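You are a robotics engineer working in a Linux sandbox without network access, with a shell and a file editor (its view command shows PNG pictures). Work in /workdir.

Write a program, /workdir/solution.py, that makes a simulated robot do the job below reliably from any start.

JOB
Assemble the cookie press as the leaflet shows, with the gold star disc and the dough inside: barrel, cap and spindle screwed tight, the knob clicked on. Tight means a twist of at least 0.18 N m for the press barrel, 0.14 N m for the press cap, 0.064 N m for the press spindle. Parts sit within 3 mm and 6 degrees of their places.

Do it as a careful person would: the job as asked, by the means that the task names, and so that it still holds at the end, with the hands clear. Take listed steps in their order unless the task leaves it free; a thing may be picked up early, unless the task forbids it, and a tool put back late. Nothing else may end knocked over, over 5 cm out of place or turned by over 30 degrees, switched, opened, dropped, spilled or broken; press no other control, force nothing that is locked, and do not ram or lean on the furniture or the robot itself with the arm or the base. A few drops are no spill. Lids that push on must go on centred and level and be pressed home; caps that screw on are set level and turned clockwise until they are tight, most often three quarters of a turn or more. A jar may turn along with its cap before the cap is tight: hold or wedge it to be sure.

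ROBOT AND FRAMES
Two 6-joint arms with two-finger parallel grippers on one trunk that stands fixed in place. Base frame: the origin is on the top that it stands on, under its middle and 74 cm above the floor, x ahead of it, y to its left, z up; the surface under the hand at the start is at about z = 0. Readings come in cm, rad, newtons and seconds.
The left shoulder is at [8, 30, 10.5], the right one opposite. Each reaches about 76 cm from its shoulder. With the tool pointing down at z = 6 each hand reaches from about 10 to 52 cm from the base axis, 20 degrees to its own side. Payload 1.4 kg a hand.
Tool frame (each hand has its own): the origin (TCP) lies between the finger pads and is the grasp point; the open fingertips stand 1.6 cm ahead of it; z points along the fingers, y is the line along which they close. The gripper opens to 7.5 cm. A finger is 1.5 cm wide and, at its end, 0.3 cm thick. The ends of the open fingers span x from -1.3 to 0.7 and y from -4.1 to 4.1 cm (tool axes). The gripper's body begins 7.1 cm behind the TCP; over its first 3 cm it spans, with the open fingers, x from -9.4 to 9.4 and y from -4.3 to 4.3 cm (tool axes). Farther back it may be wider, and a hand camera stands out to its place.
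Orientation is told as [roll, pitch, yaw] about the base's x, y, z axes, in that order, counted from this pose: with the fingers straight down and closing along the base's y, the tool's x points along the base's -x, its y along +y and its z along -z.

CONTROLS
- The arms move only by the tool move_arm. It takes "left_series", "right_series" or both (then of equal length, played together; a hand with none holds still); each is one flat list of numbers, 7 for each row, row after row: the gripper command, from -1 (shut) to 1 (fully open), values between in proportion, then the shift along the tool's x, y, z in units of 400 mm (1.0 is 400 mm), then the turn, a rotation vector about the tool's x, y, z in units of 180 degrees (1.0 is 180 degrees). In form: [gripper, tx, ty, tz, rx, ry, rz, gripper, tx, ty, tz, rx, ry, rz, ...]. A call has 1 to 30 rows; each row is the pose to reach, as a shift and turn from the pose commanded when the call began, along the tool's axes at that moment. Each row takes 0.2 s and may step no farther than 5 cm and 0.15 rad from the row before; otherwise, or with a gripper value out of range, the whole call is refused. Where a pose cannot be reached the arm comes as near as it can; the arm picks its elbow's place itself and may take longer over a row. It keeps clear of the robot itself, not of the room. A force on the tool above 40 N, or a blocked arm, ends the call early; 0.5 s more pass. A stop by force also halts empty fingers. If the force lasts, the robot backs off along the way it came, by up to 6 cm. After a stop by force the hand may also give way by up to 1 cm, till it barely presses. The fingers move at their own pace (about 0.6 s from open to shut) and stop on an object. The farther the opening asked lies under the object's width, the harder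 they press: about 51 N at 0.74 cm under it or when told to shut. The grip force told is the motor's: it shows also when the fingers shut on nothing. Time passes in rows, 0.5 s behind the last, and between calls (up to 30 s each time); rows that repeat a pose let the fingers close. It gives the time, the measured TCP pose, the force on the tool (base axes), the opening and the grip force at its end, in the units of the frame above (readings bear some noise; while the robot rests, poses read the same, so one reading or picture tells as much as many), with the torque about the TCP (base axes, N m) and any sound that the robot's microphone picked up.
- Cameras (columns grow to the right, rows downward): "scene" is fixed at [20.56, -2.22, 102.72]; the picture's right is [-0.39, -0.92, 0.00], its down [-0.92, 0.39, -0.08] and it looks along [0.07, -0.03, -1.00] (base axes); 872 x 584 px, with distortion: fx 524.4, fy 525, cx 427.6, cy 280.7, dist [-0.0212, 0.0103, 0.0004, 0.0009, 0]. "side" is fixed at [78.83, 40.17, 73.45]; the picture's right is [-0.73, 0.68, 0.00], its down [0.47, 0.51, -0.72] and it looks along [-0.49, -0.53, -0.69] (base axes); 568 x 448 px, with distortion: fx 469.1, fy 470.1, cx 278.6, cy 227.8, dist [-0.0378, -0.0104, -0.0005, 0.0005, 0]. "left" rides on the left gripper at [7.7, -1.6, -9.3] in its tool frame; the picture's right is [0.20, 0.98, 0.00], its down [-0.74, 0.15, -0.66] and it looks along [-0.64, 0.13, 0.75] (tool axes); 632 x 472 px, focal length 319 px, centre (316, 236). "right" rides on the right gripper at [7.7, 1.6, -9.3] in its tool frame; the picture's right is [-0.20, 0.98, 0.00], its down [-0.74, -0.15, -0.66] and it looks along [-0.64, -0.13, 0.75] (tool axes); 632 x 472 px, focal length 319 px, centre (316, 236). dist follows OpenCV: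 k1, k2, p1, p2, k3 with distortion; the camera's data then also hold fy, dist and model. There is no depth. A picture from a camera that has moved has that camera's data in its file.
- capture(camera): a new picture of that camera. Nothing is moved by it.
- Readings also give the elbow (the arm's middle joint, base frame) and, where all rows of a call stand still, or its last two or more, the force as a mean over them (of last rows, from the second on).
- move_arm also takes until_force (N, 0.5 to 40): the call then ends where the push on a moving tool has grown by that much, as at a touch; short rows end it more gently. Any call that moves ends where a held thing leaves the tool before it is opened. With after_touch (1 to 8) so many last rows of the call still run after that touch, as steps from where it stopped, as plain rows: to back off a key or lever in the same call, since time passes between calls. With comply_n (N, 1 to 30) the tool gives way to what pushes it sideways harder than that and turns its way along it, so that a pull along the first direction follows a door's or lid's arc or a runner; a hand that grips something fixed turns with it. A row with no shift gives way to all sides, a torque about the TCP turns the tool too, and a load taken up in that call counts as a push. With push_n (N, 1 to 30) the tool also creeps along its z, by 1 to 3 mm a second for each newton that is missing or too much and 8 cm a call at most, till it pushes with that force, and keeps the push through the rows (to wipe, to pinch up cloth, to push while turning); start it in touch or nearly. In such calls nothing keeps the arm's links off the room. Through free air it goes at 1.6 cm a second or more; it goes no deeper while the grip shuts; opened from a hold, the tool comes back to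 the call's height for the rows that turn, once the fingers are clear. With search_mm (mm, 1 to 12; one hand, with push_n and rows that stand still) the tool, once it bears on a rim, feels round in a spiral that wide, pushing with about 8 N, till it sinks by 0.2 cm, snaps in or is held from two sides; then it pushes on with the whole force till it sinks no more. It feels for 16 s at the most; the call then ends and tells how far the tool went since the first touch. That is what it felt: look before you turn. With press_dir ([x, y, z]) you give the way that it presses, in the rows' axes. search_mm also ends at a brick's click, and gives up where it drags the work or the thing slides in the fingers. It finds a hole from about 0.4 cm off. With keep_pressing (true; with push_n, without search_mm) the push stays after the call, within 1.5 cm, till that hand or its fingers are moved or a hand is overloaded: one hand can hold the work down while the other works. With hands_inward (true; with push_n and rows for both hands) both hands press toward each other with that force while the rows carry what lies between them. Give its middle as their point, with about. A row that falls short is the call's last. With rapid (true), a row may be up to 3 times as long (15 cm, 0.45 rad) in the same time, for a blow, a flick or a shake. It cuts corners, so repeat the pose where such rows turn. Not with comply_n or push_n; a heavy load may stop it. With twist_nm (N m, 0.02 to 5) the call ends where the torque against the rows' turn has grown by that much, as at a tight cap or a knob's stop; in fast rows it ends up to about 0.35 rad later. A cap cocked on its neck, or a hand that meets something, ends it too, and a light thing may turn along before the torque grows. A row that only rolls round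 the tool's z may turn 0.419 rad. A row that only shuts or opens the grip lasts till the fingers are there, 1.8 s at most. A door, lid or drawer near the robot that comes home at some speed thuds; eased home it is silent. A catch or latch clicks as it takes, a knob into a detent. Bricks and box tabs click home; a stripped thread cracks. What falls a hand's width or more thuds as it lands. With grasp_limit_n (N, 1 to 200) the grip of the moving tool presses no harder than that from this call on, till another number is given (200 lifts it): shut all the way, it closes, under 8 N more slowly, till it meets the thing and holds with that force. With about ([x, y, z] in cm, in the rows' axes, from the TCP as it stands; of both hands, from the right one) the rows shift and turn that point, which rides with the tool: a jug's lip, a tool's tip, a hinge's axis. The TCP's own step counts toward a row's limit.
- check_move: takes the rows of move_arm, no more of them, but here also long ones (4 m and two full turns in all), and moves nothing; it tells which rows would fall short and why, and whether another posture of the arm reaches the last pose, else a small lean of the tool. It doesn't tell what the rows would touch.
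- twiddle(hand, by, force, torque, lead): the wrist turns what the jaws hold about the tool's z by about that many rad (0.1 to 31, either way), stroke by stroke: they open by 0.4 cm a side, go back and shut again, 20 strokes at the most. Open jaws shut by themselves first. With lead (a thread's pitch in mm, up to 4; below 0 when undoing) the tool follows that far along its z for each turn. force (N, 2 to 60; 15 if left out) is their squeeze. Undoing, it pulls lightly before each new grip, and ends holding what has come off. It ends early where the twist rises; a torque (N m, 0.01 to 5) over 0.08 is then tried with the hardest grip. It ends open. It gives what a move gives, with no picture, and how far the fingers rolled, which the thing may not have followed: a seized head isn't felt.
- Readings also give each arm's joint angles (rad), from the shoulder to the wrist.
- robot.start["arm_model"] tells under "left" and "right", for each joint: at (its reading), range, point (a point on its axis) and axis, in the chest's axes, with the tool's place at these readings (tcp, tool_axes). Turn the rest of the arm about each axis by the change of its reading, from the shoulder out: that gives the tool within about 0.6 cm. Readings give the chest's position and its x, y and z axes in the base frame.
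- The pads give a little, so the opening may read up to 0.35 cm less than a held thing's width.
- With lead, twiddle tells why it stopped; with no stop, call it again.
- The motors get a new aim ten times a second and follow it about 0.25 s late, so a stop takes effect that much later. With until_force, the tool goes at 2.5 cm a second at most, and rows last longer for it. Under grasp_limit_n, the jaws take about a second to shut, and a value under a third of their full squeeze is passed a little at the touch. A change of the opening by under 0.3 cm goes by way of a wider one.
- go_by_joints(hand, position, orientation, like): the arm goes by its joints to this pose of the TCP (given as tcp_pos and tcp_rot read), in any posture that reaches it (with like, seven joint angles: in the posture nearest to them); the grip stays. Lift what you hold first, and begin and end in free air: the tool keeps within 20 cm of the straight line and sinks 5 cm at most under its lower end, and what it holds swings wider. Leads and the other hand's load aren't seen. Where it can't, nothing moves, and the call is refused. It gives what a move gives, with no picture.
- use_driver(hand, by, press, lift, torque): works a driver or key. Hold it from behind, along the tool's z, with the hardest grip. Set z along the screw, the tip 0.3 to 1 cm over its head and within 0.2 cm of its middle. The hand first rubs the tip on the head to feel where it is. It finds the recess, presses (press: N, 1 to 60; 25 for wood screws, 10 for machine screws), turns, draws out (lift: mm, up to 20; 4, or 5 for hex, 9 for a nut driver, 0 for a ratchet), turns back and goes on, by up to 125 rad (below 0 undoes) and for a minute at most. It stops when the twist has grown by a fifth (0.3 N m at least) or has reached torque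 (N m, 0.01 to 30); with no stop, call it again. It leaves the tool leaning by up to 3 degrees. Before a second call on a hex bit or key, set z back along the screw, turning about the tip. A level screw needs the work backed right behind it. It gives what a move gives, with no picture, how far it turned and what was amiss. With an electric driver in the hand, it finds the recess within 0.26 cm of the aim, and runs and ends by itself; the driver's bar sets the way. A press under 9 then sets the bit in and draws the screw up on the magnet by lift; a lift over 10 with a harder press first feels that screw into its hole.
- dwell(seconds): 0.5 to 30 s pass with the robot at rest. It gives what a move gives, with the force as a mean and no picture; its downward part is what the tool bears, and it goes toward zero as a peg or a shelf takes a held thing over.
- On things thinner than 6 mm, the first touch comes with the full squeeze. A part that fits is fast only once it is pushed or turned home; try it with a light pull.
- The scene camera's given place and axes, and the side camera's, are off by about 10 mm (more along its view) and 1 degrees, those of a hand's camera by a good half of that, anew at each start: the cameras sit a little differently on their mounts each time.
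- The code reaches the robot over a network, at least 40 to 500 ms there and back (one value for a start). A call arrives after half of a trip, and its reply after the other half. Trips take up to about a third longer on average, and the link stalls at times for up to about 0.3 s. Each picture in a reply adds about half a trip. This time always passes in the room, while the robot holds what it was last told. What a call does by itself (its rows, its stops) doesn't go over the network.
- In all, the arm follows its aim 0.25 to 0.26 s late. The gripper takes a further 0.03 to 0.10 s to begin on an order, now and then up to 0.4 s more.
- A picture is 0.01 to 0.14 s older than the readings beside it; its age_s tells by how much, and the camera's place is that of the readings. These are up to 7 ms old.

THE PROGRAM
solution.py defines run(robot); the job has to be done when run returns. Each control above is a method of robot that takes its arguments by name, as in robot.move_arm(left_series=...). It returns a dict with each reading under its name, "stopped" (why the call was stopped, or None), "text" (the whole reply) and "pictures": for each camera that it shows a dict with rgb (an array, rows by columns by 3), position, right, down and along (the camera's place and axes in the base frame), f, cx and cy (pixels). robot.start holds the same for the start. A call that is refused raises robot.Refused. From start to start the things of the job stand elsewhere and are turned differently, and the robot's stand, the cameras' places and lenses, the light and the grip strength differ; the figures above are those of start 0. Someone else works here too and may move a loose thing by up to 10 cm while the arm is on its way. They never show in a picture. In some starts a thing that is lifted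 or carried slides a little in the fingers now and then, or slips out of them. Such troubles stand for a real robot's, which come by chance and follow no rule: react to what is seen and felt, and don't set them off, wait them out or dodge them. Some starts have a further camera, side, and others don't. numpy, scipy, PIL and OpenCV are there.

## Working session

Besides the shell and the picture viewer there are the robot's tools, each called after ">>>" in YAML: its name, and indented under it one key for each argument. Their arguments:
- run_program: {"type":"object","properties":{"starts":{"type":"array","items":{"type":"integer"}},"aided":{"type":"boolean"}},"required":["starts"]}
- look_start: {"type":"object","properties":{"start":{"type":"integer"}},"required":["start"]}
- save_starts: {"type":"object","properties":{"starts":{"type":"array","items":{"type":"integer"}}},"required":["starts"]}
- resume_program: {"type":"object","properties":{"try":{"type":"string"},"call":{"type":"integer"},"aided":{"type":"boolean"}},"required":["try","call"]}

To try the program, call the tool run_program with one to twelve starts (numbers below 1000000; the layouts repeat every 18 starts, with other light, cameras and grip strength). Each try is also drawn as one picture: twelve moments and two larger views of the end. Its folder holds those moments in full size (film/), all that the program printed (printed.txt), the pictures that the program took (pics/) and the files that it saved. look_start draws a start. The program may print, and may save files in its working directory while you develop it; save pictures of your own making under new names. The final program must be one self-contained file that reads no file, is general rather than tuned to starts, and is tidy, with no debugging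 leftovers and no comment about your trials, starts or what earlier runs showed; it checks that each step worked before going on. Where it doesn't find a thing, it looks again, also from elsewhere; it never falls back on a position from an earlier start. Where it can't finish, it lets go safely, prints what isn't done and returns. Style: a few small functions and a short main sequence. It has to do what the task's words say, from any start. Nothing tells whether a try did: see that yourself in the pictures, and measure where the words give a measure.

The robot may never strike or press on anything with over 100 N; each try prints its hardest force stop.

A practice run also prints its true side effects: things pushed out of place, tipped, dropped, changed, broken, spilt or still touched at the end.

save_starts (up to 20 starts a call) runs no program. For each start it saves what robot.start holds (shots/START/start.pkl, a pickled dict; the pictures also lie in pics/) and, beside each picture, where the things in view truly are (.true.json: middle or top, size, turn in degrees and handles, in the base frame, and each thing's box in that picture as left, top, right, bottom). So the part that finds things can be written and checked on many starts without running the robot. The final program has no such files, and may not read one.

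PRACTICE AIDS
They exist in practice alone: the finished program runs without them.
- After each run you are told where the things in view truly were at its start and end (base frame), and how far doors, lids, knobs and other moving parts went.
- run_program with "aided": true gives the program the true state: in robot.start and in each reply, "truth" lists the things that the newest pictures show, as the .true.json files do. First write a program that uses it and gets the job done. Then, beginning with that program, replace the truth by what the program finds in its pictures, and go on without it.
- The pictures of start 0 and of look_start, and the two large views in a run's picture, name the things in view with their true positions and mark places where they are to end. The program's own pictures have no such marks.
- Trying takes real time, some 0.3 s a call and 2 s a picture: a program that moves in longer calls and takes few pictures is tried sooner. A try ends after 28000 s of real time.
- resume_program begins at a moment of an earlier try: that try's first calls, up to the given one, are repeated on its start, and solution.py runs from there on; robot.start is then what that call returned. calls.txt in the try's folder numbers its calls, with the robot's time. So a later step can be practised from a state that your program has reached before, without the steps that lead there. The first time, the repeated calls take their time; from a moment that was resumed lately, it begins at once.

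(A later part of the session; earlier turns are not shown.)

```bash
cd /workdir && cat src/1_geometry.py src/2_shapes.py
```

```text
"""Assembles the cookie press with two arms.

Lengths are in cm, angles in rad, forces in N and torques in N m. A pose is a 4 x 4 matrix, and most
helpers also take stacks of poses. A part's own frame has z along its axis and z = 0 at its underside.
"""
import contextlib
import copy
import functools
import itertools
from collections import namedtuple

import cv2
import numpy as np
from numpy.linalg import inv, norm
from scipy.spatial import ConvexHull
from scipy.spatial.transform import Rotation


class Trouble(Exception):
    """A step did not work out."""


# ---------------------------------------------------------------- geometry

X, Y, Z = np.eye(3)
DOWN = np.diag([-1.0, 1.0, -1.0, 1.0])


def pose(shift=(0, 0, 0), turn=(0, 0, 0)):
    shift, turn = np.broadcast_arrays(shift, turn)
    T = np.tile(np.eye(4), shift.shape[:-1] + (1, 1))
    T[..., :3, :3] = Rotation.from_rotvec(turn.reshape(-1, 3) * 1.0).as_matrix().reshape(shift.shape + (3,))
    T[..., :3, 3] = shift
    return T


def unpose(T):
    """Shift and rotation vector of a pose, as six numbers."""
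    turn = Rotation.from_matrix(T[..., :3, :3].reshape(-1, 3, 3)).as_rotvec()
    return np.concatenate([T[..., :3, 3], turn.reshape(T.shape[:-2] + (3,))], -1)


def nudge(six):
    return pose(six[..., :3], six[..., 3:])


def along(axis, distance):
    return pose(shift=np.multiply.outer(distance, axis))


def about(axis, angle):
    cross = np.zeros((4, 4))
    cross[[2, 0, 1], [1, 2, 0]] = axis
    cross = cross - cross.T
    return np.eye(4) + np.multiply.outer(np.sin(angle), cross) + np.multiply.outer(1 - np.cos(angle), cross @ cross)


def apply(T, points):
    return points @ np.swapaxes(T[..., :3, :3], -1, -2) + T[..., None, :3, 3]


def unit(v):
    return v / (norm(v, axis=-1, keepdims=True) + 1e-12)


def grid(*axes):
    """All combinations of the values, one array for each axis."""
    return np.reshape(np.meshgrid(*axes, indexing="ij"), (len(axes), -1))


def aligned(T, axis):
    """T, turned the short way about its origin till its z lies along the axis."""
    turn = unit(np.cross(T[:3, 2], axis) + 1e-9 * T[:3, 0]) * np.arccos(np.clip(T[:3, 2] @ axis, -1, 1))
    return pose(T[:3, 3], turn) @ pose(-T[:3, 3]) @ T


def line(first, last, pace):
    """Poses that lead straight from the first to the last."""
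    step = unpose(inv(first) @ last)
    count = int(max(norm(step[:3]) / pace, norm(step[3:]) / .09)) + 1
    return first @ nudge(np.outer(np.arange(1, count + 1) / count, step))


# ---------------------------------------------------------------- the arm's build

AXES = np.array([Z, Y, Y, Y, X, Z])
LINKS = [pose([2, 0, 10.5]), pose([0, 0, 26.4]), pose([25.225, 0, 0]), pose([0, 0, -7.4]), pose(),
         DOWN @ pose([4.4, 0, 16.63])]
LOWEST = np.array([-2.5, -1.536, -1.776, -2.866, -1.536, -2.059])
HIGHEST = np.array([2.5, 2.059, 1.243, 0.205, 1.536, 2.059])


def chain(q):
    """The frames at the ends of the six links, in the frame of the arm's foot. The last is the TCP."""
    steps = (about(axis, q[..., i]) @ link for i, (axis, link) in enumerate(zip(AXES, LINKS)))
    return list(itertools.accumulate(steps, np.matmul))


def levers(q):
    """How the TCP shifts with each joint."""
    frames = np.stack(chain(q), -3)
    joints = frames @ inv(LINKS)
    return np.cross((joints[..., :3, :3] @ AXES[..., None])[..., 0], frames[..., 5:, :3, 3] - joints[..., :3, 3])


def joint_angles(T):
    """The inverse of chain. Out of reach, the elbow's angle lies beyond its limit."""
    x, y, z = np.moveaxis((T @ inv(LINKS[5]))[..., :3, 3], -1, 0)
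    heading = np.arctan2(y, x)
    M = about(Z, -heading) @ T @ DOWN
    pitch = np.arctan2(M[..., 0, 2], M[..., 2, 2])
    out, up = np.hypot(x, y) - 2 + 7.4 * np.sin(pitch), z - 10.5 + 7.4 * np.cos(pitch)
    bend = np.arccos(np.clip((out ** 2 + up ** 2 - 26.4 ** 2 - 25.225 ** 2) / (2 * 26.4 * 25.225), -1, 1))
    shoulder = np.arctan2(out, up) - np.arctan2(25.225 * np.sin(bend), 26.4 + 25.225 * np.cos(bend))
    elbow = np.where(bend > 0.3, bend - np.pi / 2, -9)
    return np.stack([heading, shoulder, elbow, pitch - shoulder - elbow, -np.arcsin(np.clip(M[..., 1, 2], -1, 1)),
                     np.arctan2(M[..., 1, 0], M[..., 1, 1])], -1)


def block(first, last, counts):
    """Points of a tapering block between two rectangles, each given as z, x from, x to, y from, y to."""
    s, u, v = grid(*(np.linspace(0, 1, n) for n in counts))
    z, x0, x1, y0, y1 = np.outer(first, 1 - s) + np.outer(last, s)
    return np.c_[x0 + u * (x1 - x0), y0 + v * (y1 - y0), z]


def hull(opening, mirror):
    """The arm's convex pieces as (link, points in its frame). The first two are the camera and its stalk."""
    finger = [block((1.6, -.5, .7, 0, .3), (-1.2, -3.6, .7, 0, 1), (6, 5, 2)),
              block((-1.2, -3.6, .7, 0, 1), (-6.3, -9.8, .8, 0, 2.75), (5, 7, 2))]
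    return [(5, block((-9.3, 7, 8.6, .6, 2.6), (-11.2, 7, 10.3, .4, 2.9), (3, 3, 3)) * [1, mirror, 1]),
            (5, block((-11.2, -2, 10.3, 0, 2.9), (-13.2, -2, 9.5, 0, 2.9), (2, 8, 2)) * [1, mirror, 1]),
            *[(5, (piece + opening / 2 * Y) * [1, side, 1]) for piece in finger for side in (1, -1)],
            (5, block((-6.6, -9.6, .8, -opening / 2 - 2.7, opening / 2 + 2.7), (-10, -9.4, .8, -4.4, 4.4), (2, 7, 7))),
            (5, block((-10, -7.6, -1.2, -3.2, 3.2), (-20, -7.6, -1.2, -3.2, 3.2), (5, 3, 3))),
            (3, block((-3.3, -3.3, 8.5, -3.3, 3.3), (10.5, -3.3, 6, -3.5, 3.5), (5, 4, 3))),
            (2, block((-3, -27, 0, -3.5, 3.5), (8.5, -27, -20, -3.5, 3.5), (3, 8, 2))),
            (1, block((3, -3, 3, -4.3, 4.3), (-26, -3, 3, -4.3, 4.3), (8, 2, 2)))]


# ---------------------------------------------------------------- the things

RED, GOLD, BLUE, WHITE, YELLOW, BLACK, WOOD, STEEL = range(8)
# Half cross-sections of the round things: corners (radius, height), and the colour where it changes.
PROFILES = {
    "foot": [(1.88, 0, RED), (3.7, 0), (3.7, .15), (3, 1.25), (3, 3.4), (2.65, 3.4), (2.52, 3.28), (2.52, 1.2),
             (1.88, 1.2)],
    "disc": [(0, 0, GOLD), (2.43, 0), (2.43, .35), (0, .35)],
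    "seal": [(1.92, 0, BLUE), (2.44, 0), (2.44, .43), (1.92, .43)],
    "barrel": [(2.18, 0, STEEL), (2.47, 0), (2.47, 7.87, RED), (2.47, 8.85, STEEL), (2.47, 11), (2.18, 11)],
    "dough": [(0, 0, YELLOW), (1.62, 0), (1.85, .23), (1.85, 7.77), (1.62, 8), (0, 8)],
    "piston": [(0, 0, WHITE), (2.1, 0), (2.1, 1.2), (.79, 1.2), (.79, 3.1), (0, 3.1)],
    "cap": [(2.55, 0, RED), (2.95, 0), (2.95, 1.8), (1.2, 1.8, STEEL), (1.2, 3), (.56, 3), (.52, 1.4, RED), (2.55, 1.4)],
    "spindle": [(0, 0, STEEL), (.5, 0), (.5, 5.6), (1.18, 5.6), (1.18, 7.4), (.35, 7.4), (.35, 8.5), (0, 8.5)],
    "knob": [(.4, 0, BLACK), (.85, 0), (.95, .5), (1.87, 1.65), (1.87, 2.15), (1.35, 2.6), (.6, 2.8), (0, 2.8),
             (0, 1.2), (.4, 1.2)],
    "slit disc": [(0, 0, WHITE), (2.43, 0), (2.43, .35), (0, .35)],
    "socket": [(.6, 0, WOOD), (1.4, 0), (1.4, 3), (.6, 3)],
    "peg": [(0, 0, WOOD), (.4, 0), (.4, 1.4), (0, 1.4)],
    "stand": [(0, 0, WOOD), (1.4, 0), (1.4, 1.4), (0, 1.4)],
}
# The loose things, the plainest to see first, and the tilts in degrees at which they often and seldom rest.
TILTS = {"seal": ([0], []), "foot": ([0], [180]), "cap": ([0], [90, 146, 180]), "disc": ([0], []),
         "slit disc": ([0], []), "knob": ([0, 180], [58]), "dough": ([0, 90], []), "barrel": ([0, 90, 180], []),
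         "piston": ([0], [90, 125]), "spindle": ([0, 83], [])}
BOARD = np.array([16, 36, 1.2])  # half depth, half width, thickness
FITTINGS = [("socket", -4, -20), ("peg", -4, -26), ("stand", -12.5, 15), ("stand", -12.5, 23),
            ("peg", -4.5, 15.7), ("peg", -6.4, 12.4), ("peg", -2.6, 12.4)]
FINGER = np.array([(-3.68, .11, -2.09), (-1.41, -.02, .47), (-.4, -.02, 1.59), (.58, -.02, 1.59), (.68, .22, 1.6),
                   (.7, .7, -1.14), (.71, 2.21, -4.78)]) + 3.75 * Y  # outline of an open finger
# How far a thing may be from where it is thought to be: shift and turn.
FIXED = np.full(6, 1e-5)
RESTING = np.array([1, 1, .03, .004, .004, .3])
LOOSE = np.array([1, 1, .7, .3, .3, .3])


def dotted(corners, spacing):
    """Points along a line through the corners, and its direction at each."""
    dots = [(a + s * (b - a), unit(b - a)) for a, b in zip(corners, corners[1:])
            for s in np.linspace(0, 1, 2 * int(norm(b - a) / spacing) + 3)[1::2]]
    return np.swapaxes(dots, 0, 1)


class Thing:
    """Something whose pose is measured, in the base frame or in the tool frame of its carrier."""

    def __init__(self, place, doubt, carrier=None):
        self.middle = np.zeros(3)
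        self.put(place, doubt, carrier)

    def put(self, place, doubt, carrier=None):
        self.place, self.doubt, self.carrier, self.error = place, doubt, carrier, np.zeros(6)

    def pose(self):
        pivot = pose() if self.carrier else pose(apply(self.place, self.middle)[0])
        return pivot @ nudge(self.error) @ inv(pivot) @ self.place

    def world(self):
        return self.carrier.tcp() @ self.pose() if self.carrier else self.pose()

    def centre(self):
        return apply(self.world(), self.middle)[0]


class Lump(Thing):
    """A convex obstacle."""

    def __init__(self, points):
        super().__init__(pose(), FIXED)
        self.middle, self.planes = points.mean(0), np.unique(ConvexHull(points).equations.round(3), axis=0)
        self.size = norm(points - self.middle, axis=1).max()

    def gap(self, points):
        return (points @ self.planes[:, :3].T + self.planes[:, 3]).max(-1)


class Fingers(Thing):
    def looks(self, eye):
        edge = dotted(FINGER, .3)
        points, tangents = np.concatenate([edge, edge * [1, -1, 1]], 1)
        inside = 0.8 * points + 0.2 * FINGER.mean(0) * np.where(points * Y < 0, -1, 1)
        return points, tangents, inside, np.full(len(inside), BLACK)


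class Board(Thing):
    def __init__(self):
        super().__init__(pose([42, 0, 0]), np.array([9, 9, 1e-3, 1e-5, 1e-5, .2]))

    def looks(self, eye):
        corners = BOARD * [(1, 1, 1), (1, -1, 1), (-1, -1, 1), (-1, 1, 1), (1, 1, 1)]
        sides = [dotted(np.array([a, b]) * [1, 1, (eye - a)[:2] @ (a + b)[:2] < 0], 1)
                 for a, b in zip(corners, corners[1:])]
        face = grid(np.linspace(-.95, .95, 8), np.linspace(-.97, .97, 16), [1]).T * BOARD
        return *np.concatenate(sides, 1), face, np.full(len(face), WOOD)

    def beyond(self, points):
        """How far the points lie outside the board's rim, seen from above."""
        return (abs(apply(inv(self.pose()), points)) - BOARD)[..., :2].max(-1)

    def at_rim(self, part):
        return abs(self.beyond(part.centre())) < part.size + 1 and part.lowest(part.pose()) < 2


class Part(Thing):
    """A round thing, or several of them on one axis."""

    def __init__(self, name, place=pose(), doubt=LOOSE):
        super().__init__(place, doubt)
        self.name, self.faces = name, np.zeros((0, 8))
        self.add(name, 0)

    def add(self, name, level):
        """Each face holds its first corner, its own run, the run of the face before, and both their colours."""
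        corners = np.array([c[:2] for c in PROFILES[name]]) + [0, level]
        colours = [c[2] for c in itertools.accumulate(PROFILES[name], lambda a, b: (*b, a[2]))]
        runs = np.roll(corners, -1, 0) - corners
        self.faces = np.r_[self.faces, np.c_[corners, runs, np.roll(runs, 1, 0), colours, np.roll(colours, 1)]]
        self.radius, self.height = self.faces[:, :2].max(0)
        self.middle, self.size = self.height / 2 * Z, np.hypot(self.radius, self.height / 2)

    def perch(self):
        """The thin parts come on stands this high."""
        return 1.4 * (self.height < 1)

    def lowest(self, T):
        """The height of its lowest point."""
        return T[2, 3] + (self.faces[:, :2] @ [-norm(T[:2, 2]), T[2, 2]]).min()

    def skin(self):
        """Points all over it."""
        rings = [(r + s * dr, 0, z + s * dz) for r, z, dr, dz in self.faces[:, :4] if dz > 0
                 for s in np.linspace(0, 1, int(dz / 2) + 2)]
        return apply(about(Z, np.arange(10) * np.pi / 5), np.array(rings)).reshape(-1, 3)

    def gap(self, points):
        """How far the points are from it, with its hollows taken as filled."""
        p = apply(inv(self.world()), points)
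        r = np.hypot(p[..., 0], p[..., 1])
        gaps = [np.array([r - r0 - max(dr, 0), abs(p[..., 2] - z - dz / 2) - dz / 2])
                for r0, z, dr, dz in self.faces[:, :4] if dz > 0]
        return np.min([norm(np.maximum(g, 0), axis=0) + np.minimum(g.max(0), 0) for g in gaps], 0)

    def hit(self, eye, rays):
        """How far each ray from the eye gets before it meets the part, and at which face."""
        r, z, dr, dz = self.faces.T[:4]
        t0, t1 = (z - eye[2]) / rays[:, 2:], dz / rays[:, 2:]
        flat = rays[:, :1] + 1j * rays[:, 1:2]
        start, run = complex(*eye[:2]) + t0 * flat, t1 * flat
        a, b = abs(run) ** 2 - dr ** 2 + 1e-12, (start * run.conj()).real - r * dr
        root = b ** 2 - a * (abs(start) ** 2 - r ** 2)
        s = (np.multiply.outer([1, -1], abs(root) ** .5) - b) / a
        reach = np.where((root > 0) & (s >= 0) & (s <= 1) & (t0 + s * t1 > 0), t0 + s * t1, np.inf).min(0)
        return reach.min(1), reach.argmin(1)

    def looks(self, eye):
        """What shows from the eye: points on edges, their directions, points on faces, their colours."""
        away, bearing = np.hypot(*eye[:2]) + 1e-9, np.arctan2(eye[1], eye[0])
        edges = []
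        for r, z, dr, dz, last_dr, last_dz, colour, last_colour in self.faces:
            angles = np.linspace(0, 2 * np.pi, int(21 * r), endpoint=False)
            facing = np.outer([dz, last_dz], away * np.cos(angles) - r) - np.c_[[dr, last_dr]] * (eye[2] - z)
            crease = colour != last_colour or abs(np.angle(complex(dr, dz) / complex(last_dr, last_dz))) > .9
            edges += [(r, z, a, 0, 0, 1) for a in angles[crease | (facing.prod(0) < 0)]]
            if dz and r + dr + r and abs(limb := (r + dr * (eye[2] - z) / dz) / away) < 1:
                edges += [(r + s * dr, z + s * dz, side * np.arccos(limb), dr, dz, 0) for side in (1, -1)
                          for s in np.linspace(0, 1, 2 * int(abs(dz) / .3) + 3)[1::2]]
        r, z, angle, dr, dz, round_ = np.array(edges).T[..., None]
        outward = np.cos(angle + bearing) * X + np.sin(angle + bearing) * Y
        points, tangents = r * outward + z * Z, unit(dr * outward + dz * Z + round_ * np.cross(Z, outward))
        shown = self.hit(eye, unit(points - eye))[0] > norm(points - eye, axis=1) - .12
        across = np.arange(-self.size, self.size, .37)
        rays = unit(apply(aligned(pose(self.middle), unit(eye - self.middle)), grid(across, across, [0]).T) - eye)
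        reach, face = self.hit(eye, rays)
        met = reach < np.inf
        return points[shown], tangents[shown], eye + rays[met] * reach[met, None], self.faces[face[met], 6].astype(int)
```

```bash
cd /workdir && cat src/3_arm.py
```

```text
# ---------------------------------------------------------------- moving an arm

PLAY = np.array([4, 11, -10, 7, -8, 5]) * 1e-3     # how far friction lets each joint trail its aim
STIFFNESS = np.array([80, 80, 80, 11, 11, 10])     # N m per rad
# How far the readings may be off: the arm's foot (6), joint offsets (6), joint sag (6), camera mount (6).
ARM_DOUBT = np.array([1, 1, 1, .015, .015, .02, .02, .015, .03, .06, .06, .06,
                      1e-6, 3e-4, 1e-3, 1e-3, 1e-3, 1e-3, .5, .5, .5, .006, .006, .006])


class Link:
    """The robot and its latest readings."""

    def __init__(self, robot):
        self.robot, self.reading = robot, robot.start

    def do(self, control, **arguments):
        self.reading = getattr(self.robot, control)(**arguments)


class Arm:
    """One arm. Joint angles are those that the motors read, poses are true ones."""

    def __init__(self, link, name):
        self.link, self.name = link, name
        self.mirror = np.array([-1, 1, 1, 1, -1, -1]) if name == "left" else np.ones(6)
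        self.foot = pose([6, -30 * self.mirror[0], 0])
        self.error, self.doubt, self.mount = np.zeros(24), ARM_DOUBT, None
        self.opening, self.held, self.supposed = 7.5, None, None
        self.aim, self.aim_known, self.bias = self.joints(), False, np.array([0, -2, -2, 0, 0, 0]) * 1e-3

    def read(self, name):
        return np.array(self.link.reading[f"{self.name}_{name}"])

    def read_pose(self):
        return pose(self.read("tcp_pos"), Rotation.from_euler("xyz", self.read("tcp_rot")).as_rotvec()) @ DOWN

    def joints(self):
        return joint_angles(inv(self.foot) @ self.read_pose()) if self.supposed is None else self.supposed

    @contextlib.contextmanager
    def supposed_at(self, T):
        self.supposed = self.solve(T)
        try:
            yield
        finally:
            self.supposed = None

    def bent(self, q):
        """The true joint angles at these readings."""
        return q + self.error[..., 6:12] + self.error[..., 12:18] * levers(q)[..., 2]

    def tcp(self, q=None):
        return self.foot @ nudge(self.error[..., :6]) @ chain(self.bent(self.joints() if q is None else q))[-1]

    def solve(self, T):
        """The readings at which the TCP is at T."""
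        q = joint_angles(inv(self.foot @ nudge(self.error[:6])) @ T)
        return q - self.error[6:12] - self.error[12:18] * levers(q - self.error[6:12])[..., 2]

    def ease(self, T):
        """The poses, with the fingers pitched outward where the wrist can't bend far enough for them."""
        for _ in range(4):
            q, at = self.solve(T), T[..., :3, 3]
            excess = np.clip(q[..., 3:4] - HIGHEST[3] + .06, 0, .4)
            T = pose(at, -.5 * excess * about(Z, q[..., 0])[..., :3, 1]) @ pose(-at) @ T
        return T

    def eye(self):
        """The camera's pose in the tool frame."""
        return self.mount @ nudge(self.error[..., 18:])

    def frames(self, q):
        return self.foot @ nudge(self.error[:6]) @ np.array(chain(self.bent(q)))

    def pieces(self, q, opening):
        frames = self.frames(q)
        return [apply(frames[link], points) for link, points in hull(opening, self.mirror[0])]

    def play(self, rows, **options):
        """Aims at the rows of joint angles in turn. Tells whether all of them ran."""
        for part in np.array_split(np.clip(rows, LOWEST + .003, HIGHEST - .003), (len(rows) + 20) // 21):
            steps = unpose(inv(chain(self.aim)[-1]) @ chain(part)[-1]) / np.repeat([40, np.pi], 3)
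            series = np.insert(steps, 0, self.opening / 3.75 - 1, axis=1).ravel().tolist()
            self.link.do("move_arm", **{f"{self.name}_series": series}, **options)
            self.aim = part[-1]
            if self.link.reading["stopped"] or "out of reach" in self.link.reading["text"]:
                self.aim, self.aim_known = self.joints(), False
                return False
        return True

    def move(self, rows, **options):
        if not self.play(rows, **options):
            raise Trouble(f"the {self.name} arm was stopped: {self.link.reading['stopped'] or 'out of reach'}")

    def renew_aim(self):
        """Rows count from the robot's own aim, which is not told: this sets it."""
        T = self.foot @ chain(self.aim)[-1] @ DOWN
        self.link.do("go_by_joints", hand=self.name, position=T[:3, 3].tolist(),
                     orientation=Rotation.from_matrix(T[:3, :3]).as_euler("xyz").tolist())
        self.aim_known = True

    def rows(self, poses, push=(0, 0, 0), hum=1.3):
        """Rows that lead through the poses while the tool pushes. A fine shaking keeps the joints from sticking."""
        q = self.solve(poses)
        if (q < LOWEST - .3).any():
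            raise Trouble(f"the {self.name} arm does not reach there")
        q = q + self.bias + (levers(q) @ np.reshape(push, (-1, 3, 1)))[..., 0] / 100 / STIFFNESS
        q = route([self.aim, *np.clip(q, LOWEST, HIGHEST)], 2, .1)
        return np.r_[q + hum * np.outer((-1) ** np.arange(len(q)), PLAY), q[-1:]]

    def glide(self, T, pace=1.0):
        self.move(self.rows(self.ease(line(self.tcp(), T, pace))))

    def settle(self, T, within=.1):
        """Comes to rest at a pose close by, as exactly as it can."""
        goal, fading = self.solve(T), np.r_[np.linspace(2.4, .5, 12) * (-1) ** np.arange(12), 0]
        for gain in .7, .4, .3, .3:
            self.move(np.r_[self.rows(line(self.tcp(), T, .8)), goal + self.bias + np.outer(fading, PLAY)])
            miss = goal - self.joints()
            self.bias = np.clip(self.bias + gain * miss, -.012, .012)
            if norm(miss @ levers(goal)) < within:
                break

    def grip(self, opening, force=200):
        self.opening = opening
        self.move([self.aim], grasp_limit_n=force)


def told_pose(picture):
    axes = np.transpose([picture["right"], picture["down"], picture["along"]])
    return pose(picture["position"], Rotation.from_matrix(axes).as_rotvec())


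def route(corners, pace=3.0, turn=.13):
    """Rows of joint angles that lead from the first corner through the others."""
    rows = []
    for a, b in zip(corners, corners[1:]):
        T = chain(np.linspace(a, b, 9))[-1]
        step = norm(unpose(inv(T[:-1]) @ T[1:]).reshape(8, 2, 3), axis=2) / [pace, turn]
        rows.extend(np.linspace(a, b, int(8 * step.max()) + 2)[1:])
    return np.array(rows)
```

```bash
cd /workdir && cat src/4_vision.py
```

```text
# ---------------------------------------------------------------- seeing

RNG = np.random.default_rng(0)
# Mean and width of each colour's brightness, redness and yellowness, as logarithms against the board's wood.
TINT_AXES = np.array([(.5, 1, 0), (.5, -1, 1), (0, 0, -1)], "f4")
TINTS = np.array([[(-.6, .7, -.2), (.55, .33, .25)], [(.4, -.1, .3), (.4, .2, .45)], [(-.42, -.5, -.65), (.4, .22, .2)],
                  [(.3, -.23, -.32), (.45, .08, .1)], [(.15, -.04, .19), (.35, .09, .12)],
                  [(-1.1, -.18, -.3), (.45, .18, .2)], [(0, 0, 0), (.3, .08, .13)]], "f4")


class View:
    """A picture, with how the arms stood when it was taken. Pixels are complex numbers."""

    def __init__(self, picture, camera, arms):
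        self.lens, self.camera = picture, camera
        self.stance = {arm: (arm.joints(), arm.read("width")) for arm in arms}
        self.error, self.doubt = np.zeros(6), np.repeat([.03, .0015], 3) if camera in arms else FIXED
        self.rgb = cv2.GaussianBlur(picture["rgb"].astype("f4"), (0, 0), .7)
        self.layers = {}
        self.cover()

    def sees(self, carrier):
        """From the tool frame of a carrier, or from the base frame, to the camera's frame."""
        T = carrier.tcp(self.stance[carrier][0]) if carrier else pose()
        if self.camera not in self.stance:
            return inv(self.camera.pose()) @ T
        if carrier is self.camera:
            return inv(carrier.eye())
        return inv(self.camera.tcp(self.stance[self.camera][0]) @ nudge(self.error) @ self.camera.eye()) @ T

    def pixels(self, points):
        k1, k2, p1, p2, k3 = map(float, self.lens.get("dist", np.zeros(5)))
        u = (points[..., 0] + 1j * points[..., 1]) / np.maximum(points[..., 2], 1e-3)
        r = np.minimum(abs(u) ** 2, 2)
        u = u * (1 + r * (k1 + r * (k2 + r * k3)) + 2 * (r < 2) * (p2 * u.real + p1 * u.imag)) + r * complex(p2, p1)
        return (u.real * self.lens["f"] + self.lens["cx"] - .5
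                + 1j * (u.imag * self.lens.get("fy", self.lens["f"]) + self.lens["cy"] - .5))

    def index(self, pixels):
        rows, columns = self.free.shape
        return np.clip(pixels.imag + .5, 0, rows - 1).astype(int), np.clip(pixels.real + .5, 0, columns - 1).astype(int)

    def cover(self):
        """Marks what the arms and the picture's border leave free."""
        self.free = np.pad(np.ones(np.subtract(self.rgb.shape[:2], 6), "u1"), 3)
        for arm, (q, opening) in self.stance.items():
            for piece in arm.pieces(q, opening)[slice(2, 7) if arm is self.camera else slice(None)]:
                self.hide(apply(self.sees(arm) @ inv(arm.tcp(q)), piece))

    def hide(self, points):
        """Takes a convex thing, given in the camera's frame, out of what is free."""
        if len(u := self.pixels(points[points[:, 2] > 2])):
            rim = cv2.convexHull(np.c_[u.real, u.imag].astype("i4"))
            self.free = cv2.polylines(cv2.fillConvexPoly(self.free.copy(), rim, 0), [rim], True, 0, 4)

    def outline(self, T, points, tangents):
        """Pixels and normals of edge points."""
        u = self.pixels(apply(T, points))
        run = self.pixels(apply(T, points + .01 * tangents)) - u
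        return u, 1j * run / (abs(run) + 1e-12)

    def looks(self, thing, others=()):
        """The thing's looks from here, without what other things hide."""
        sees = {carrier: self.sees(carrier) for carrier in {t.carrier for t in (thing, *others)}}
        T = sees[thing.carrier] @ thing.pose()
        points, tangents, face, colours = thing.looks(inv(T)[:3, 3])
        spots = apply(T, np.r_[points, face])
        shown = spots[:, 2] > 2
        for other in others:
            if isinstance(other, Part) and other is not thing:
                S = inv(sees[other.carrier] @ other.pose())
                rays = unit(spots) @ S[:3, :3].T
                near = norm(np.cross(rays, other.middle - S[:3, 3]), axis=1) < other.size
                if near.any():
                    shown[near] &= other.hit(S[:3, 3], rays[near])[0] > norm(spots[near], axis=1)
        edge, flat = np.split(shown, [len(points)])
        return points[edge], tangents[edge], face[flat], colours[flat]

    def layer(self, blur):
        """For each pixel: the edge there (at twice its angle, to lose its sign) and its likeness to each colour."""
        if not self.layers:
            slope = ((cv2.Sobel(self.rgb, -1, 1, 0) + 1j * cv2.Sobel(self.rgb, -1, 0, 1)) ** 2).sum(2)
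            edge = slope / (abs(slope) + 50 ** 2)
            tint = np.log((self.rgb + 3) / self.camera.wood) @ TINT_AXES
            likeness = [np.exp(-(((tint - mean) / width) ** 2).sum(2) / 2) for mean, width in TINTS]
            near = cv2.GaussianBlur(np.dstack([abs(edge), edge.real, edge.imag]), (0, 0), 2)
            rough = np.minimum(3 * (near[..., 0] - norm(near[..., 1:], axis=2)), 1)
            self.layers[0] = np.dstack([*likeness, rough, edge.real, edge.imag]).astype("f4")
        if blur not in self.layers:
            self.layers[blur] = cv2.GaussianBlur(self.layers[0], (0, 0), blur)
        return self.layers[blur]

    def merit(self, thing, others=(), T=None, blur=0, count=400):
        """How well the picture bears out a thing where it is, or at each of the poses T in the camera's frame."""
        here, layer = self.sees(thing.carrier) @ thing.pose(), self.layer(blur)
        free = self.free | isinstance(thing, Fingers)
        looks = self.looks(thing, others)
        if min(map(len, looks)) < 3:
            return 0
        points, tangents, face, colours = (a[::len(a) // count + 1] for a in looks)
        edge, face = (self.pixels(apply(np.float32(here if T is None else T), np.float32(a))) for a in (points, face))
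        at, run = self.index(edge), self.outline(here, points, tangents)[1] ** 2
        lines = ((layer[(*at, -2)] * run.real + layer[(*at, -1)] * run.imag) * (1 + blur / 3) - .1) * free[at]
        middle = face.mean(-1, keepdims=True)
        around = middle + 1.3 * abs(face - middle).max(-1, keepdims=True) * np.exp(2.4j * np.arange(len(colours)))
        contrast = (layer[(*self.index(face), colours)] - layer[(*self.index(around), colours)]) * free[self.index(face)]
        return lines.mean(-1) + np.average(contrast, -1, (colours != STEEL) + .01)

    def shows(self, part):
        """What share of the part is in sight."""
        ball = grid(*[[-.5, 0, .5]] * 3).T * [part.radius, part.radius, part.height] + part.middle
        return self.free[self.index(self.pixels(apply(self.sees(part.carrier) @ part.pose(), ball)))].mean()

    def offsets(self, u, normals, width):
        """How far along each normal the likeliest edge lies, and how clear it is."""
        s = np.arange(-int(2.5 * width + 2), int(2.5 * width + 2) + .1, .5)
        probe = (u[:, None] + s * normals[:, None]).astype("c8")
        line = cv2.remap(self.rgb, probe.real, probe.imag, cv2.INTER_LINEAR, borderMode=cv2.BORDER_REPLICATE)
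        slope = cv2.blur(norm(line[:, 2:] - line[:, :-2], axis=2), (3, 1))
        a, b, c, s = slope[:, :-2], slope[:, 1:-1], slope[:, 2:], s[2:-2]
        merit = (b >= a) * (b > c) * b / (b + 10) * np.exp(-s ** 2 / 2 / width ** 2)
        best = np.arange(len(u)), merit.argmax(1)
        offset = s[best[1]] + np.clip((a - c) / (a - 2 * b + c - 1e-6), -1, 1)[best] / 4
        return offset, (merit[best] > 0) * b[best] ** 2 / (b[best] ** 2 + 7 ** 2) / (1 + (offset / (.6 * width)) ** 2)


def varied(owner, changes, measure):
    """What measure() gives for each of these changes to the owner's error."""
    error = owner.error
    owner.error = error + changes
    result = np.broadcast_to(measure(), (len(changes), 4, 4))
    owner.error = error
    return result


def search(views, things, owner, spread, others=(), count=400):
    """Tries changes to the owner's error at random, ever finer, and keeps the one at which the things match best."""
    start, best = owner.error, np.zeros((1, len(spread)))
    for scale in 1.3 * .6 ** np.arange(12):
        tries = np.r_[best, RNG.choice(best, count if len(best) > 1 else 4 * count)]
        tries[len(best):] += scale * RNG.normal(size=tries[len(best):].shape)
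        seen = {(v, t): varied(owner, (tries - best[0]) @ spread, lambda: v.sees(t.carrier) @ t.pose())
                for v in views for t in things}
        sweep = np.median([unit(apply(T, t.middle)).std(0).max() * v.lens["f"] for (v, t), T in seen.items()])
        blur = 2 ** int(np.log2(np.clip(sweep / 2, 1, 8)))
        merit = sum(v.merit(t, others, T, blur, 70) for (v, t), T in seen.items()) - .003 * (tries ** 2).sum(1)
        best = tries[np.argsort(-merit)[:8]]
        owner.error = start + best[0] @ spread
        if sweep < 2.5:
            break


def adjust(views, things, cameras=(), others=(), widths=(4, 3, 2, 1.5, 1, 1)):
    """Least squares: moves the things and cameras till the things' edges lie on those in the pictures."""
    owners = [*views, *things, *cameras]
    doubt = np.concatenate([owner.doubt for owner in owners])
    slots = dict(zip(owners, np.split(np.arange(len(doubt)), np.cumsum([len(owner.doubt) for owner in owners]))))
    looks = {}
    for step, width in enumerate(widths):
        H, g = np.eye(len(doubt)), -np.concatenate([owner.error for owner in owners]) / doubt
        places = {t: (t.pose(), varied(t, 1e-3 * np.diag(t.doubt), t.pose)) for t in things}
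        for view, carrier in itertools.product(views, {thing.carrier for thing in things}):
            movers = [view] + [view.camera] * (view.camera in cameras)
            C = view.sees(carrier)
            moved = np.concatenate([varied(m, 1e-3 * np.diag(m.doubt), lambda: view.sees(carrier)) for m in movers])
            for thing in things:
                fingers = isinstance(thing, Fingers)
                if thing.carrier is not carrier or fingers and carrier is not view.camera:
                    continue
                if step % 3 == 0:
                    looks[view, thing] = view.looks(thing, [*things, *others])[:2]
                place, shifted = places[thing]
                u, normals = view.outline(C @ place, *looks[view, thing])
                shown = (view.free[view.index(u)] > 0) | fingers
                if shown.any():
                    points, u, normals = looks[view, thing][0][shown], u[shown], normals[shown]
                    offset, weight = view.offsets(u, normals, width)
                    J = ((view.pixels(apply(np.r_[moved @ place, C @ shifted], points)) - u) / normals).real / 1e-3
                    k = np.concatenate([slots[owner] for owner in (*movers, thing)])
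                    H[np.ix_(k, k)] += J * weight @ J.T / width ** 2
                    g[k] += J * weight @ offset / width ** 2
        change = np.linalg.solve(H, g) * doubt
        for owner in owners:
            owner.error = owner.error + change[slots[owner]]
    for owner in (*things, *cameras):
        owner.spread = np.linalg.cholesky(inv(H)[np.ix_(slots[owner], slots[owner])]).T * owner.doubt


def certainty(part, views, others=()):
    """The part's mean match in the views that show it."""
    views = [view for view in views if view.shows(part)]
    return sum(view.merit(part, others) for view in views) / max(sum(view.shows(part) for view in views), .7)


def sightings(part, view, board, perch, tilts):
    """Copies of the part at the places where it most likely rests."""
    busy = cv2.blur(norm(view.layer(1)[..., -2:], axis=2) ** 2 * view.free, (41, 41)) * view.free
    found = {}
    for x, y in grid([20, 37, 54], np.arange(-33, 40, 17)).T:
        spots = grid(x + np.arange(-8.5, 8.5, .4), y + np.arange(-8.5, 8.5, .4), [perch]).T
        spots[:, 2] += BOARD[2] * (board.beyond(spots) < 0)
        spots = pose(spots[busy[view.index(view.pixels(apply(view.sees(None), spots + part.middle)))] > .006])
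        for tilt in np.radians(tilts if len(spots) else []):
            for T in about(Z, np.arange(0, .1 + 6.1 * (0 < tilt < 3), .25)) @ about(Y, tilt) @ pose(-part.middle):
                guess, T = copy.copy(part), along(Z, -part.lowest(T)) @ T
                guess.put(pose([x, y, 0]) @ T, RESTING)
                merit = view.merit(guess, T=view.sees(None) @ spots @ T, blur=2, count=60)
                guess.place = spots[np.argmax(merit)] @ T
                if np.max(merit) > found.get((x, y, tilt), [0])[0]:
                    found[x, y, tilt] = np.max(merit), guess
    found = sorted(found.values(), key=lambda f: -f[0])[:3 * len(tilts)]
    return [guess for merit, guess in found if merit > .6 * found[0][0]]


def leanings(part, view, board):
    """The ways in which a part seen near the board's rim may rest: beside it, on it, or leaning down from it."""
    if not board.at_rim(part):
        return [part]
    centre = part.centre()
    rim = np.cross(Z, unit(board.beyond(centre + .01 * np.eye(3)) - board.beyond(centre)))
    ray = inv(view.sees(None))[:3, 3] - centre
    guesses = [copy.copy(part) for _ in range(4)]
    for guess, lean, level in zip(guesses, (0, 0, .2, .45), (0, BOARD[2], 0, 0)):
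        T = pose(centre, lean * rim) @ pose(-centre) @ part.pose()
        guess.put(along(ray / ray[2], level - part.lowest(T)) @ T, LOOSE / [1, 1, 2, 2, 2, 1] if lean else RESTING)
    return guesses


def find(part, views, board, others, perch, tilts):
    """The best guess at a part that the first view suggests and all views bear out, and how certain it is."""
    first = copy.copy(views[0])
    for other in others:
        first.hide(apply(first.sees(other.carrier) @ other.pose(), first.looks(other)[0]))
    ranked = [(0, part)]
    for guess in [g for seen in sightings(part, first, board, perch, tilts) for g in leanings(seen, first, board)]:
        near = sorted(views[1:], key=lambda v: norm(apply(v.sees(None), guess.centre())) / (v.shows(guess) + .01))
        search([first, *near[:2]], [guess], guess, np.diag(guess.doubt * .4), others, 150)
        adjust([first, *near[:6]], [guess], others=others, widths=(3, 2, 1))
        if all(other.gap(guess.centre()) > .5 for other in others):
            ranked.append((certainty(guess, [first, *near[:6]], others) - .06 * (guess.doubt is not RESTING), guess))
    find.ranked = ranked  # DEV
    return max(ranked, key=lambda r: r[0])


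def learn_wood(camera, views, board):
    """Colours are judged against the board's, as this camera sees it."""
    spots = [(view, view.index(view.pixels(apply(view.sees(None) @ board.pose(), view.looks(board)[2]))))
             for view in views if view.camera is camera]
    camera.wood = np.median(np.vstack([view.rgb[at][view.free[at] > 0] for view, at in spots]), 0)
    for view, _ in spots:
        view.layers = {}


def calibrate(views, board):
    """Finds the board, and the true places of cameras and arms, from the first view on."""
    search(views[:1], [board], board, np.diag([5, 4, 0, 0, 0, .08]))
    for camera in {view.camera for view in views}:
        learn_wood(camera, views, board)
    adjust(views[:1], [board])
    marks = []
    for name in list(TILTS)[:7]:
        merit, part = find(Part(name), views[:1], board, marks, Part(name).perch(), TILTS[name][0])
        marks += [part] * int(merit > .7)
        part.doubt = (LOOSE if board.at_rim(part) else RESTING / 3) * [9, 9, 2, 1, 1, 1]
    things, cameras = [board, *(mark for mark in marks if not board.at_rim(mark))], [views[0].camera]
    views = views[:1] + sorted(views[1:], key=lambda view: -sum(map(view.shows, things[1:])))
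    for count, view in enumerate(views[1:], 2):
        camera, own = view.camera, [v for v in views if v.camera is view.camera]
        cameras += [camera] * (view is own[0])
        if isinstance(camera, Arm):
            if view is own[0]:
                things.append(Fingers(pose(), FIXED, camera))
                search(own[:3], things[-1:], camera, np.diag(camera.doubt)[18:])
                adjust(own[:3], things[-1:], [camera])
            swung = varied(camera, camera.spread, lambda: inv(view.sees(None)))
            spread = unpose(camera.eye() @ view.sees(None) @ swung @ inv(camera.eye()))
            view.cover()
            search([view], [board, *marks], view, np.r_[spread, np.eye(3, 6) * (view is own[0])])
        else:
            search([view], [board, *marks], camera, np.diag(camera.doubt))
        adjust(views[:count], things, cameras, widths=(4, 2.5, 1.5) if view in own[:4] else (2.5,))
    for view in views:
        view.cover()
```

```bash
cd /workdir && cat src/5_bench.py
```

```text
# ---------------------------------------------------------------- knowing the bench

PARK = joint_angles(pose([15, 0, 28], [0, -.85, 0]) @ DOWN)
# Postures of the right arm, high over the bench and unlike each other, from which its camera looks around.
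OUTLOOKS = np.array([[.1, -.1, -.1, 0, .5, 1.1], [.15, -.9, .4, -.2, .4, .7], [.1, 0, 0, -.3, .7, -1.2],
                     [.5, .4, -.9, .1, .1, -1.9], [1, .1, -.4, .1, -.3, -.7], [1.4, .3, -.4, .1, -.6, 1.6],
                     [1.3, -.2, .2, -.7, -.7, 1.6], [.3, -.2, .2, -.8, .6, 1.9]])
MARGINS = [.4, .8, .1, .1, .4, .4, .6, 1, 1.5, 2, 2, .3]  # around each of the arm's pieces, and around its load
TABLE_END = 42.5                                          # from the board's middle to the wall
STILL = np.array([.3, .3, .05, .004, .004, .05])
HELD = np.array([.4, .04, .4, .02, .15, .02])


class Bench:
    """Where everything is, and how the arms get about between it."""

    def __init__(self, robot):
        self.link, self.board = Link(robot), Board()
        self.arms = [Arm(self.link, "right"), Arm(self.link, "left")]
        self.fixed = []
        for name in ("scene", "side"):
            if name in robot.start["pictures"]:
                self.fixed.append(Thing(told_pose(robot.start["pictures"][name]), np.repeat([1.3, .017], 3)))
                self.fixed[-1].name = name
        self.parts, self.fittings, self.lost = {}, [], set()

    def other(self, arm):
        return self.arms[arm is self.arms[0]]

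    def look(self, *cameras):
        self.link.do("dwell", seconds=.5)
        views = []
        for camera in cameras:
            picture = self.link.robot.capture(camera=camera.name)["pictures"][camera.name]
            if camera in self.arms and camera.mount is None:
                camera.mount = inv(camera.read_pose()) @ told_pose(picture)
            views.append(View(picture, camera, self.arms))
        return views

    def survey(self):
        """Lifts the arms clear, looks all around, learns the errors of arms and cameras, and finds the parts."""
        for arm in self.arms:
            arm.renew_aim()
            x, y, _ = chain(arm.aim)[-1][:3, 3]
            arm.move(route([arm.aim, *joint_angles(pose([(x, y, 14), (x, y, 18)], [0 * Y, -.2 * Y]) @ DOWN), PARK]))
        views = self.look(*self.fixed)
        for arm in self.arms:
            for q in OUTLOOKS * arm.mirror:
                arm.move(route([arm.aim, (arm.aim + q) / 2 - [0, .05, .1, 0, 0, 0], q]))
                views += self.look(arm)
            arm.move(route([arm.aim, PARK]))
        self.fixed[0].wood = np.float32([150, 110, 75])
        calibrate(views, self.board)
        self.fittings = [Part(name, self.board.pose() @ pose([x, y, BOARD[2]])) for name, x, y in FITTINGS]
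        self.parts, self.lost = {name: Part(name) for name in TILTS}, set(TILTS)
        self.seek(views, 1)
        things = [self.board, *self.obstacles(*self.fittings), *(Fingers(pose(), FIXED, arm) for arm in self.arms)]
        adjust(views, things, self.fixed + self.arms, widths=(3, 2, 1.5, 1, 1, 1))

    def seek(self, views, breadth):
        """Looks for the lost parts in the first view, resting in their usual ways or, with breadth 2, in any."""
        for name in sorted(self.lost, key=list(TILTS).index):
            part, known = self.parts[name], [p for n, p in self.parts.items() if n not in self.lost]
            merit, guess = max((find(part, views, self.board, known, perch, sum(TILTS[name][:breadth], []))
                                for perch in {part.perch(), part.perch() * (breadth == 1)}), key=lambda f: f[0])
            note('seek', name, merit, guess.centre(), guess.pose()[:3, 2])  # DEV
            if merit > (.68 if name in ("spindle", "knob") else .48):
                part.put(guess.pose(), guess.doubt)
                self.lost.remove(name)

    def take_stock(self):
        """With the arms out of the way, checks where the parts are, and looks for those that have moved."""
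        for arm in self.arms:
            self.travel(arm, PARK)
        views = self.look(*self.fixed)
        for name, part in self.parts.items():
            if not part.carrier and views[0].shows(part) > .7 and self.refit(views, copy.copy(part)) < .35:
                self.lost.add(name)
        for outlooks in OUTLOOKS[3:5], OUTLOOKS[:2]:
            if self.lost:
                for arm in self.arms:
                    for q in outlooks * arm.mirror:
                        if not arm.held and self.clearance(arm, q[None], 7.5) > 2:
                            self.travel(arm, q)
                            views += self.look(arm)
                    self.travel(arm, PARK)
                self.seek(views, 2)
        for first in range(1, len(views)):
            self.seek(views[first:] + views[:first], 2)
        if self.lost - {"slit disc"}:
            raise Trouble("I can't find the " + " and the ".join(sorted(self.lost)))

    def refit(self, views, *parts, doubt=None):
        """Corrects the poses of parts that are about where they were thought to be. Gives the least certainty."""
        before, others = [part.pose() for part in parts], [p for n, p in self.parts.items() if n not in self.lost]
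        others = [other for other in others if other.name not in [part.name for part in parts]] + list(parts)
        for part, T in zip(parts, before):
            usual = HELD if part.carrier else LOOSE / 5 if self.board.at_rim(part) else STILL
            part.put(T, usual if doubt is None or part is not parts[0] else doubt, part.carrier)
            search(views, [part], part, np.diag(part.doubt), others, 150)
        adjust(views, parts, others=others)
        for part, T in zip(parts, before):
            unspun = aligned(pose(part.pose()[:3, 3] - T[:3, 3]) @ T, part.pose()[:3, 2])
            part.put(unspun, part.doubt, part.carrier)
        return min(certainty(part, views, others) for part in parts)

    def room(self, points, obstacles):
        """How far the points are from table, board, wall, leaflet, camera pole and the obstacles."""
        x, y, z = np.moveaxis(apply(inv(self.board.pose()), points), -1, 0)
        room = np.min([z, np.maximum(self.board.beyond(points), z - BOARD[2]), y + TABLE_END,
                       .8 * (BOARD[0] + 1.5 - x) + .45 * z, norm(points[..., :2], axis=-1) - 5.5], 0)
        for thing in obstacles:
            near = norm(points - thing.centre(), axis=-1) < thing.size + 8
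            if near.any():
                room[near] = np.minimum(room[near], thing.gap(points[near]))
        return room

    def obstacles(self, *ignored):
        return [part for part in (*self.parts.values(), *self.fittings)
                if part not in ignored and part.name not in self.lost]

    def clearance(self, arm, q, opening, ignored=()):
        """How much room the arm has to spare in each of these postures."""
        other, frames, pieces = self.other(arm), arm.frames(q), arm.pieces(q, opening)
        if arm.held and arm.held not in ignored:
            pieces.append(apply(frames[5] @ arm.held.pose(), arm.held.skin()))
        lumps = [] if other in ignored else [Lump(p) for p in other.pieces(other.joints(), other.read("width"))]
        room = self.room(np.hstack(pieces), self.obstacles(arm.held, *ignored) + lumps)
        room -= np.repeat(MARGINS[:len(pieces)], [piece.shape[1] for piece in pieces])
        hand, own = np.hstack(pieces[:8] + pieces[11:]), []
        for frame, length, radius in (frames[0] @ along(X, -1.5), 10.5, 6.5), (frames[1], 26.4, 5.5):
            p = apply(inv(frame), hand)
            own.append(norm(p - np.clip(p * Z, -length, 0), axis=2).min(1) - radius)
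        return np.min([room.min(1), *own], 0)

    def cost(self, arm, poses, opening, ignored=()):
        """How awkward each tool pose is: infinite where it is out of reach or too close to something."""
        q = arm.solve(poses)
        slack = np.minimum(q - LOWEST, HIGHEST - q).min(-1) - .04
        room = np.zeros_like(slack)
        if (slack > 0).any():
            room[slack > 0] = self.clearance(arm, q[slack > 0], opening, ignored)
        return np.where(room > 0, 2 * np.exp(-abs(room) / .8) + np.exp(-abs(slack) / .12), np.inf)

    def travel(self, arm, goal):
        """Takes the arm to these joint angles by the shortest way that it finds clear."""
        ends, opening = np.array([arm.joints(), np.clip(goal, LOWEST, HIGHEST)]), arm.read("width")
        if abs(ends[0] - ends[1]).max() < .025:
            return
        spots, spare = arm.tcp(ends)[:, None, :3, 3], self.clearance(arm, ends, opening)[:, None]

        def stops(q):
            raised = arm.solve(along(Z, np.array([0, 3, 7, 12, 18])) @ arm.tcp(q))
            tucked = q + (PARK - q) * [0, 1, 1, 1, 1, 0] * np.c_[[.25, .6, 1]]
            found = np.r_[raised[raised[:, 2] > LOWEST[2]], tucked, np.r_[tucked, tucked] + RNG.normal(0, .25, (6, 6))]
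            return map(tuple, np.clip(found, LOWEST, HIGHEST))

        @functools.cache
        def width(a, b):
            """The least room on the way from a to b, apart from what the two ends force on it."""
            q = route(np.array([a, b]), 2, .15)
            room = self.clearance(arm, q, opening)
            return room[room < (spare + .3 * norm(arm.tcp(q)[:, :3, 3] - spots, axis=2)).min(0) - .2].min(initial=9)

        ways = sorted(itertools.product([tuple(ends[0])], stops(ends[0]), stops(ends[1]), [tuple(ends[1])]),
                      key=lambda way: norm(np.diff(way, axis=0) * [3, 3, 3, 2, 2, 1], axis=1).sum())
        for wanted, way in itertools.product((2.5, 1, min(.2, spare.min() - .1)), ways):
            if all(width(way[i], way[i + 1]) > wanted for i in (0, 2, 1)):
                if not arm.aim_known:
                    arm.renew_aim()
                return arm.move(route([arm.aim, *np.array(way[1:]) + arm.bias]))
        raise Trouble(f"the {arm.name} arm has no clear way")

    def watch(self, arm, point, slopes, ignored=()):
        """Brings the hand's camera to look down at a point at one of the slopes, across the other hand's view."""
        other = self.other(arm)
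        bearing, slope, away, roll = grid(np.arange(0, 6.2, .26), slopes, [19, 23, 28], np.arange(0, 6.2, .78))
        rays = pose(point) @ about(Z, bearing) @ about(Y, slope + np.pi / 2)
        poses = rays @ along(Z, -away) @ about(Z, roll) @ about(X, -.3) @ inv(arm.eye())
        lumps = [Lump(piece) for piece in other.pieces(other.joints(), other.read("width"))]
        sight = self.room(apply(rays, np.outer(-np.arange(5, 23), Z)), lumps + self.obstacles(*ignored)).min(1)
        across = abs(np.cross(rays[:, :3, 2], unit(point - (other.tcp() @ other.eye())[:3, 3]))[:, 2])
        wish = away / 12 - 2 * across + 5 * np.exp(-sight.clip(0) / 1.5) + abs(slope - slopes[0])
        cost = wish + 3 * self.cost(arm, poses, 7.5)
        if cost.min() == np.inf:
            raise Trouble(f"the {arm.name} hand can't get a look")
        self.travel(arm, arm.solve(poses[cost.argmin()]))
        if arm.opening < 7.5:
            arm.grip(7.5)

    def free_spots(self, part, arm):
        """Upright poses for the part on the bare table or board, handy for the arm, the best first."""
        spots = grid(np.arange(14, 40), np.arange(-16, 17), [5]).T
        rim = self.board.beyond(spots)
        space = np.min([thing.gap(spots - 2.5 * Z) for thing in self.obstacles(part)], 0) - part.radius
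        reach = [norm(spots - a.foot[:3, 3], axis=1) for a in (arm, self.other(arm))]
        cost = 6 * np.exp(-space / 3.5) + abs(reach[0] - 27) / 4 + abs(reach[1] - 41) / 10
        spots[:, 2] = BOARD[2] * (rim < 0)
        return [pose(spots[i]) for i in cost.argsort() if abs(rim[i]) > part.radius + 1.5 and space[i] > 1.5]
```

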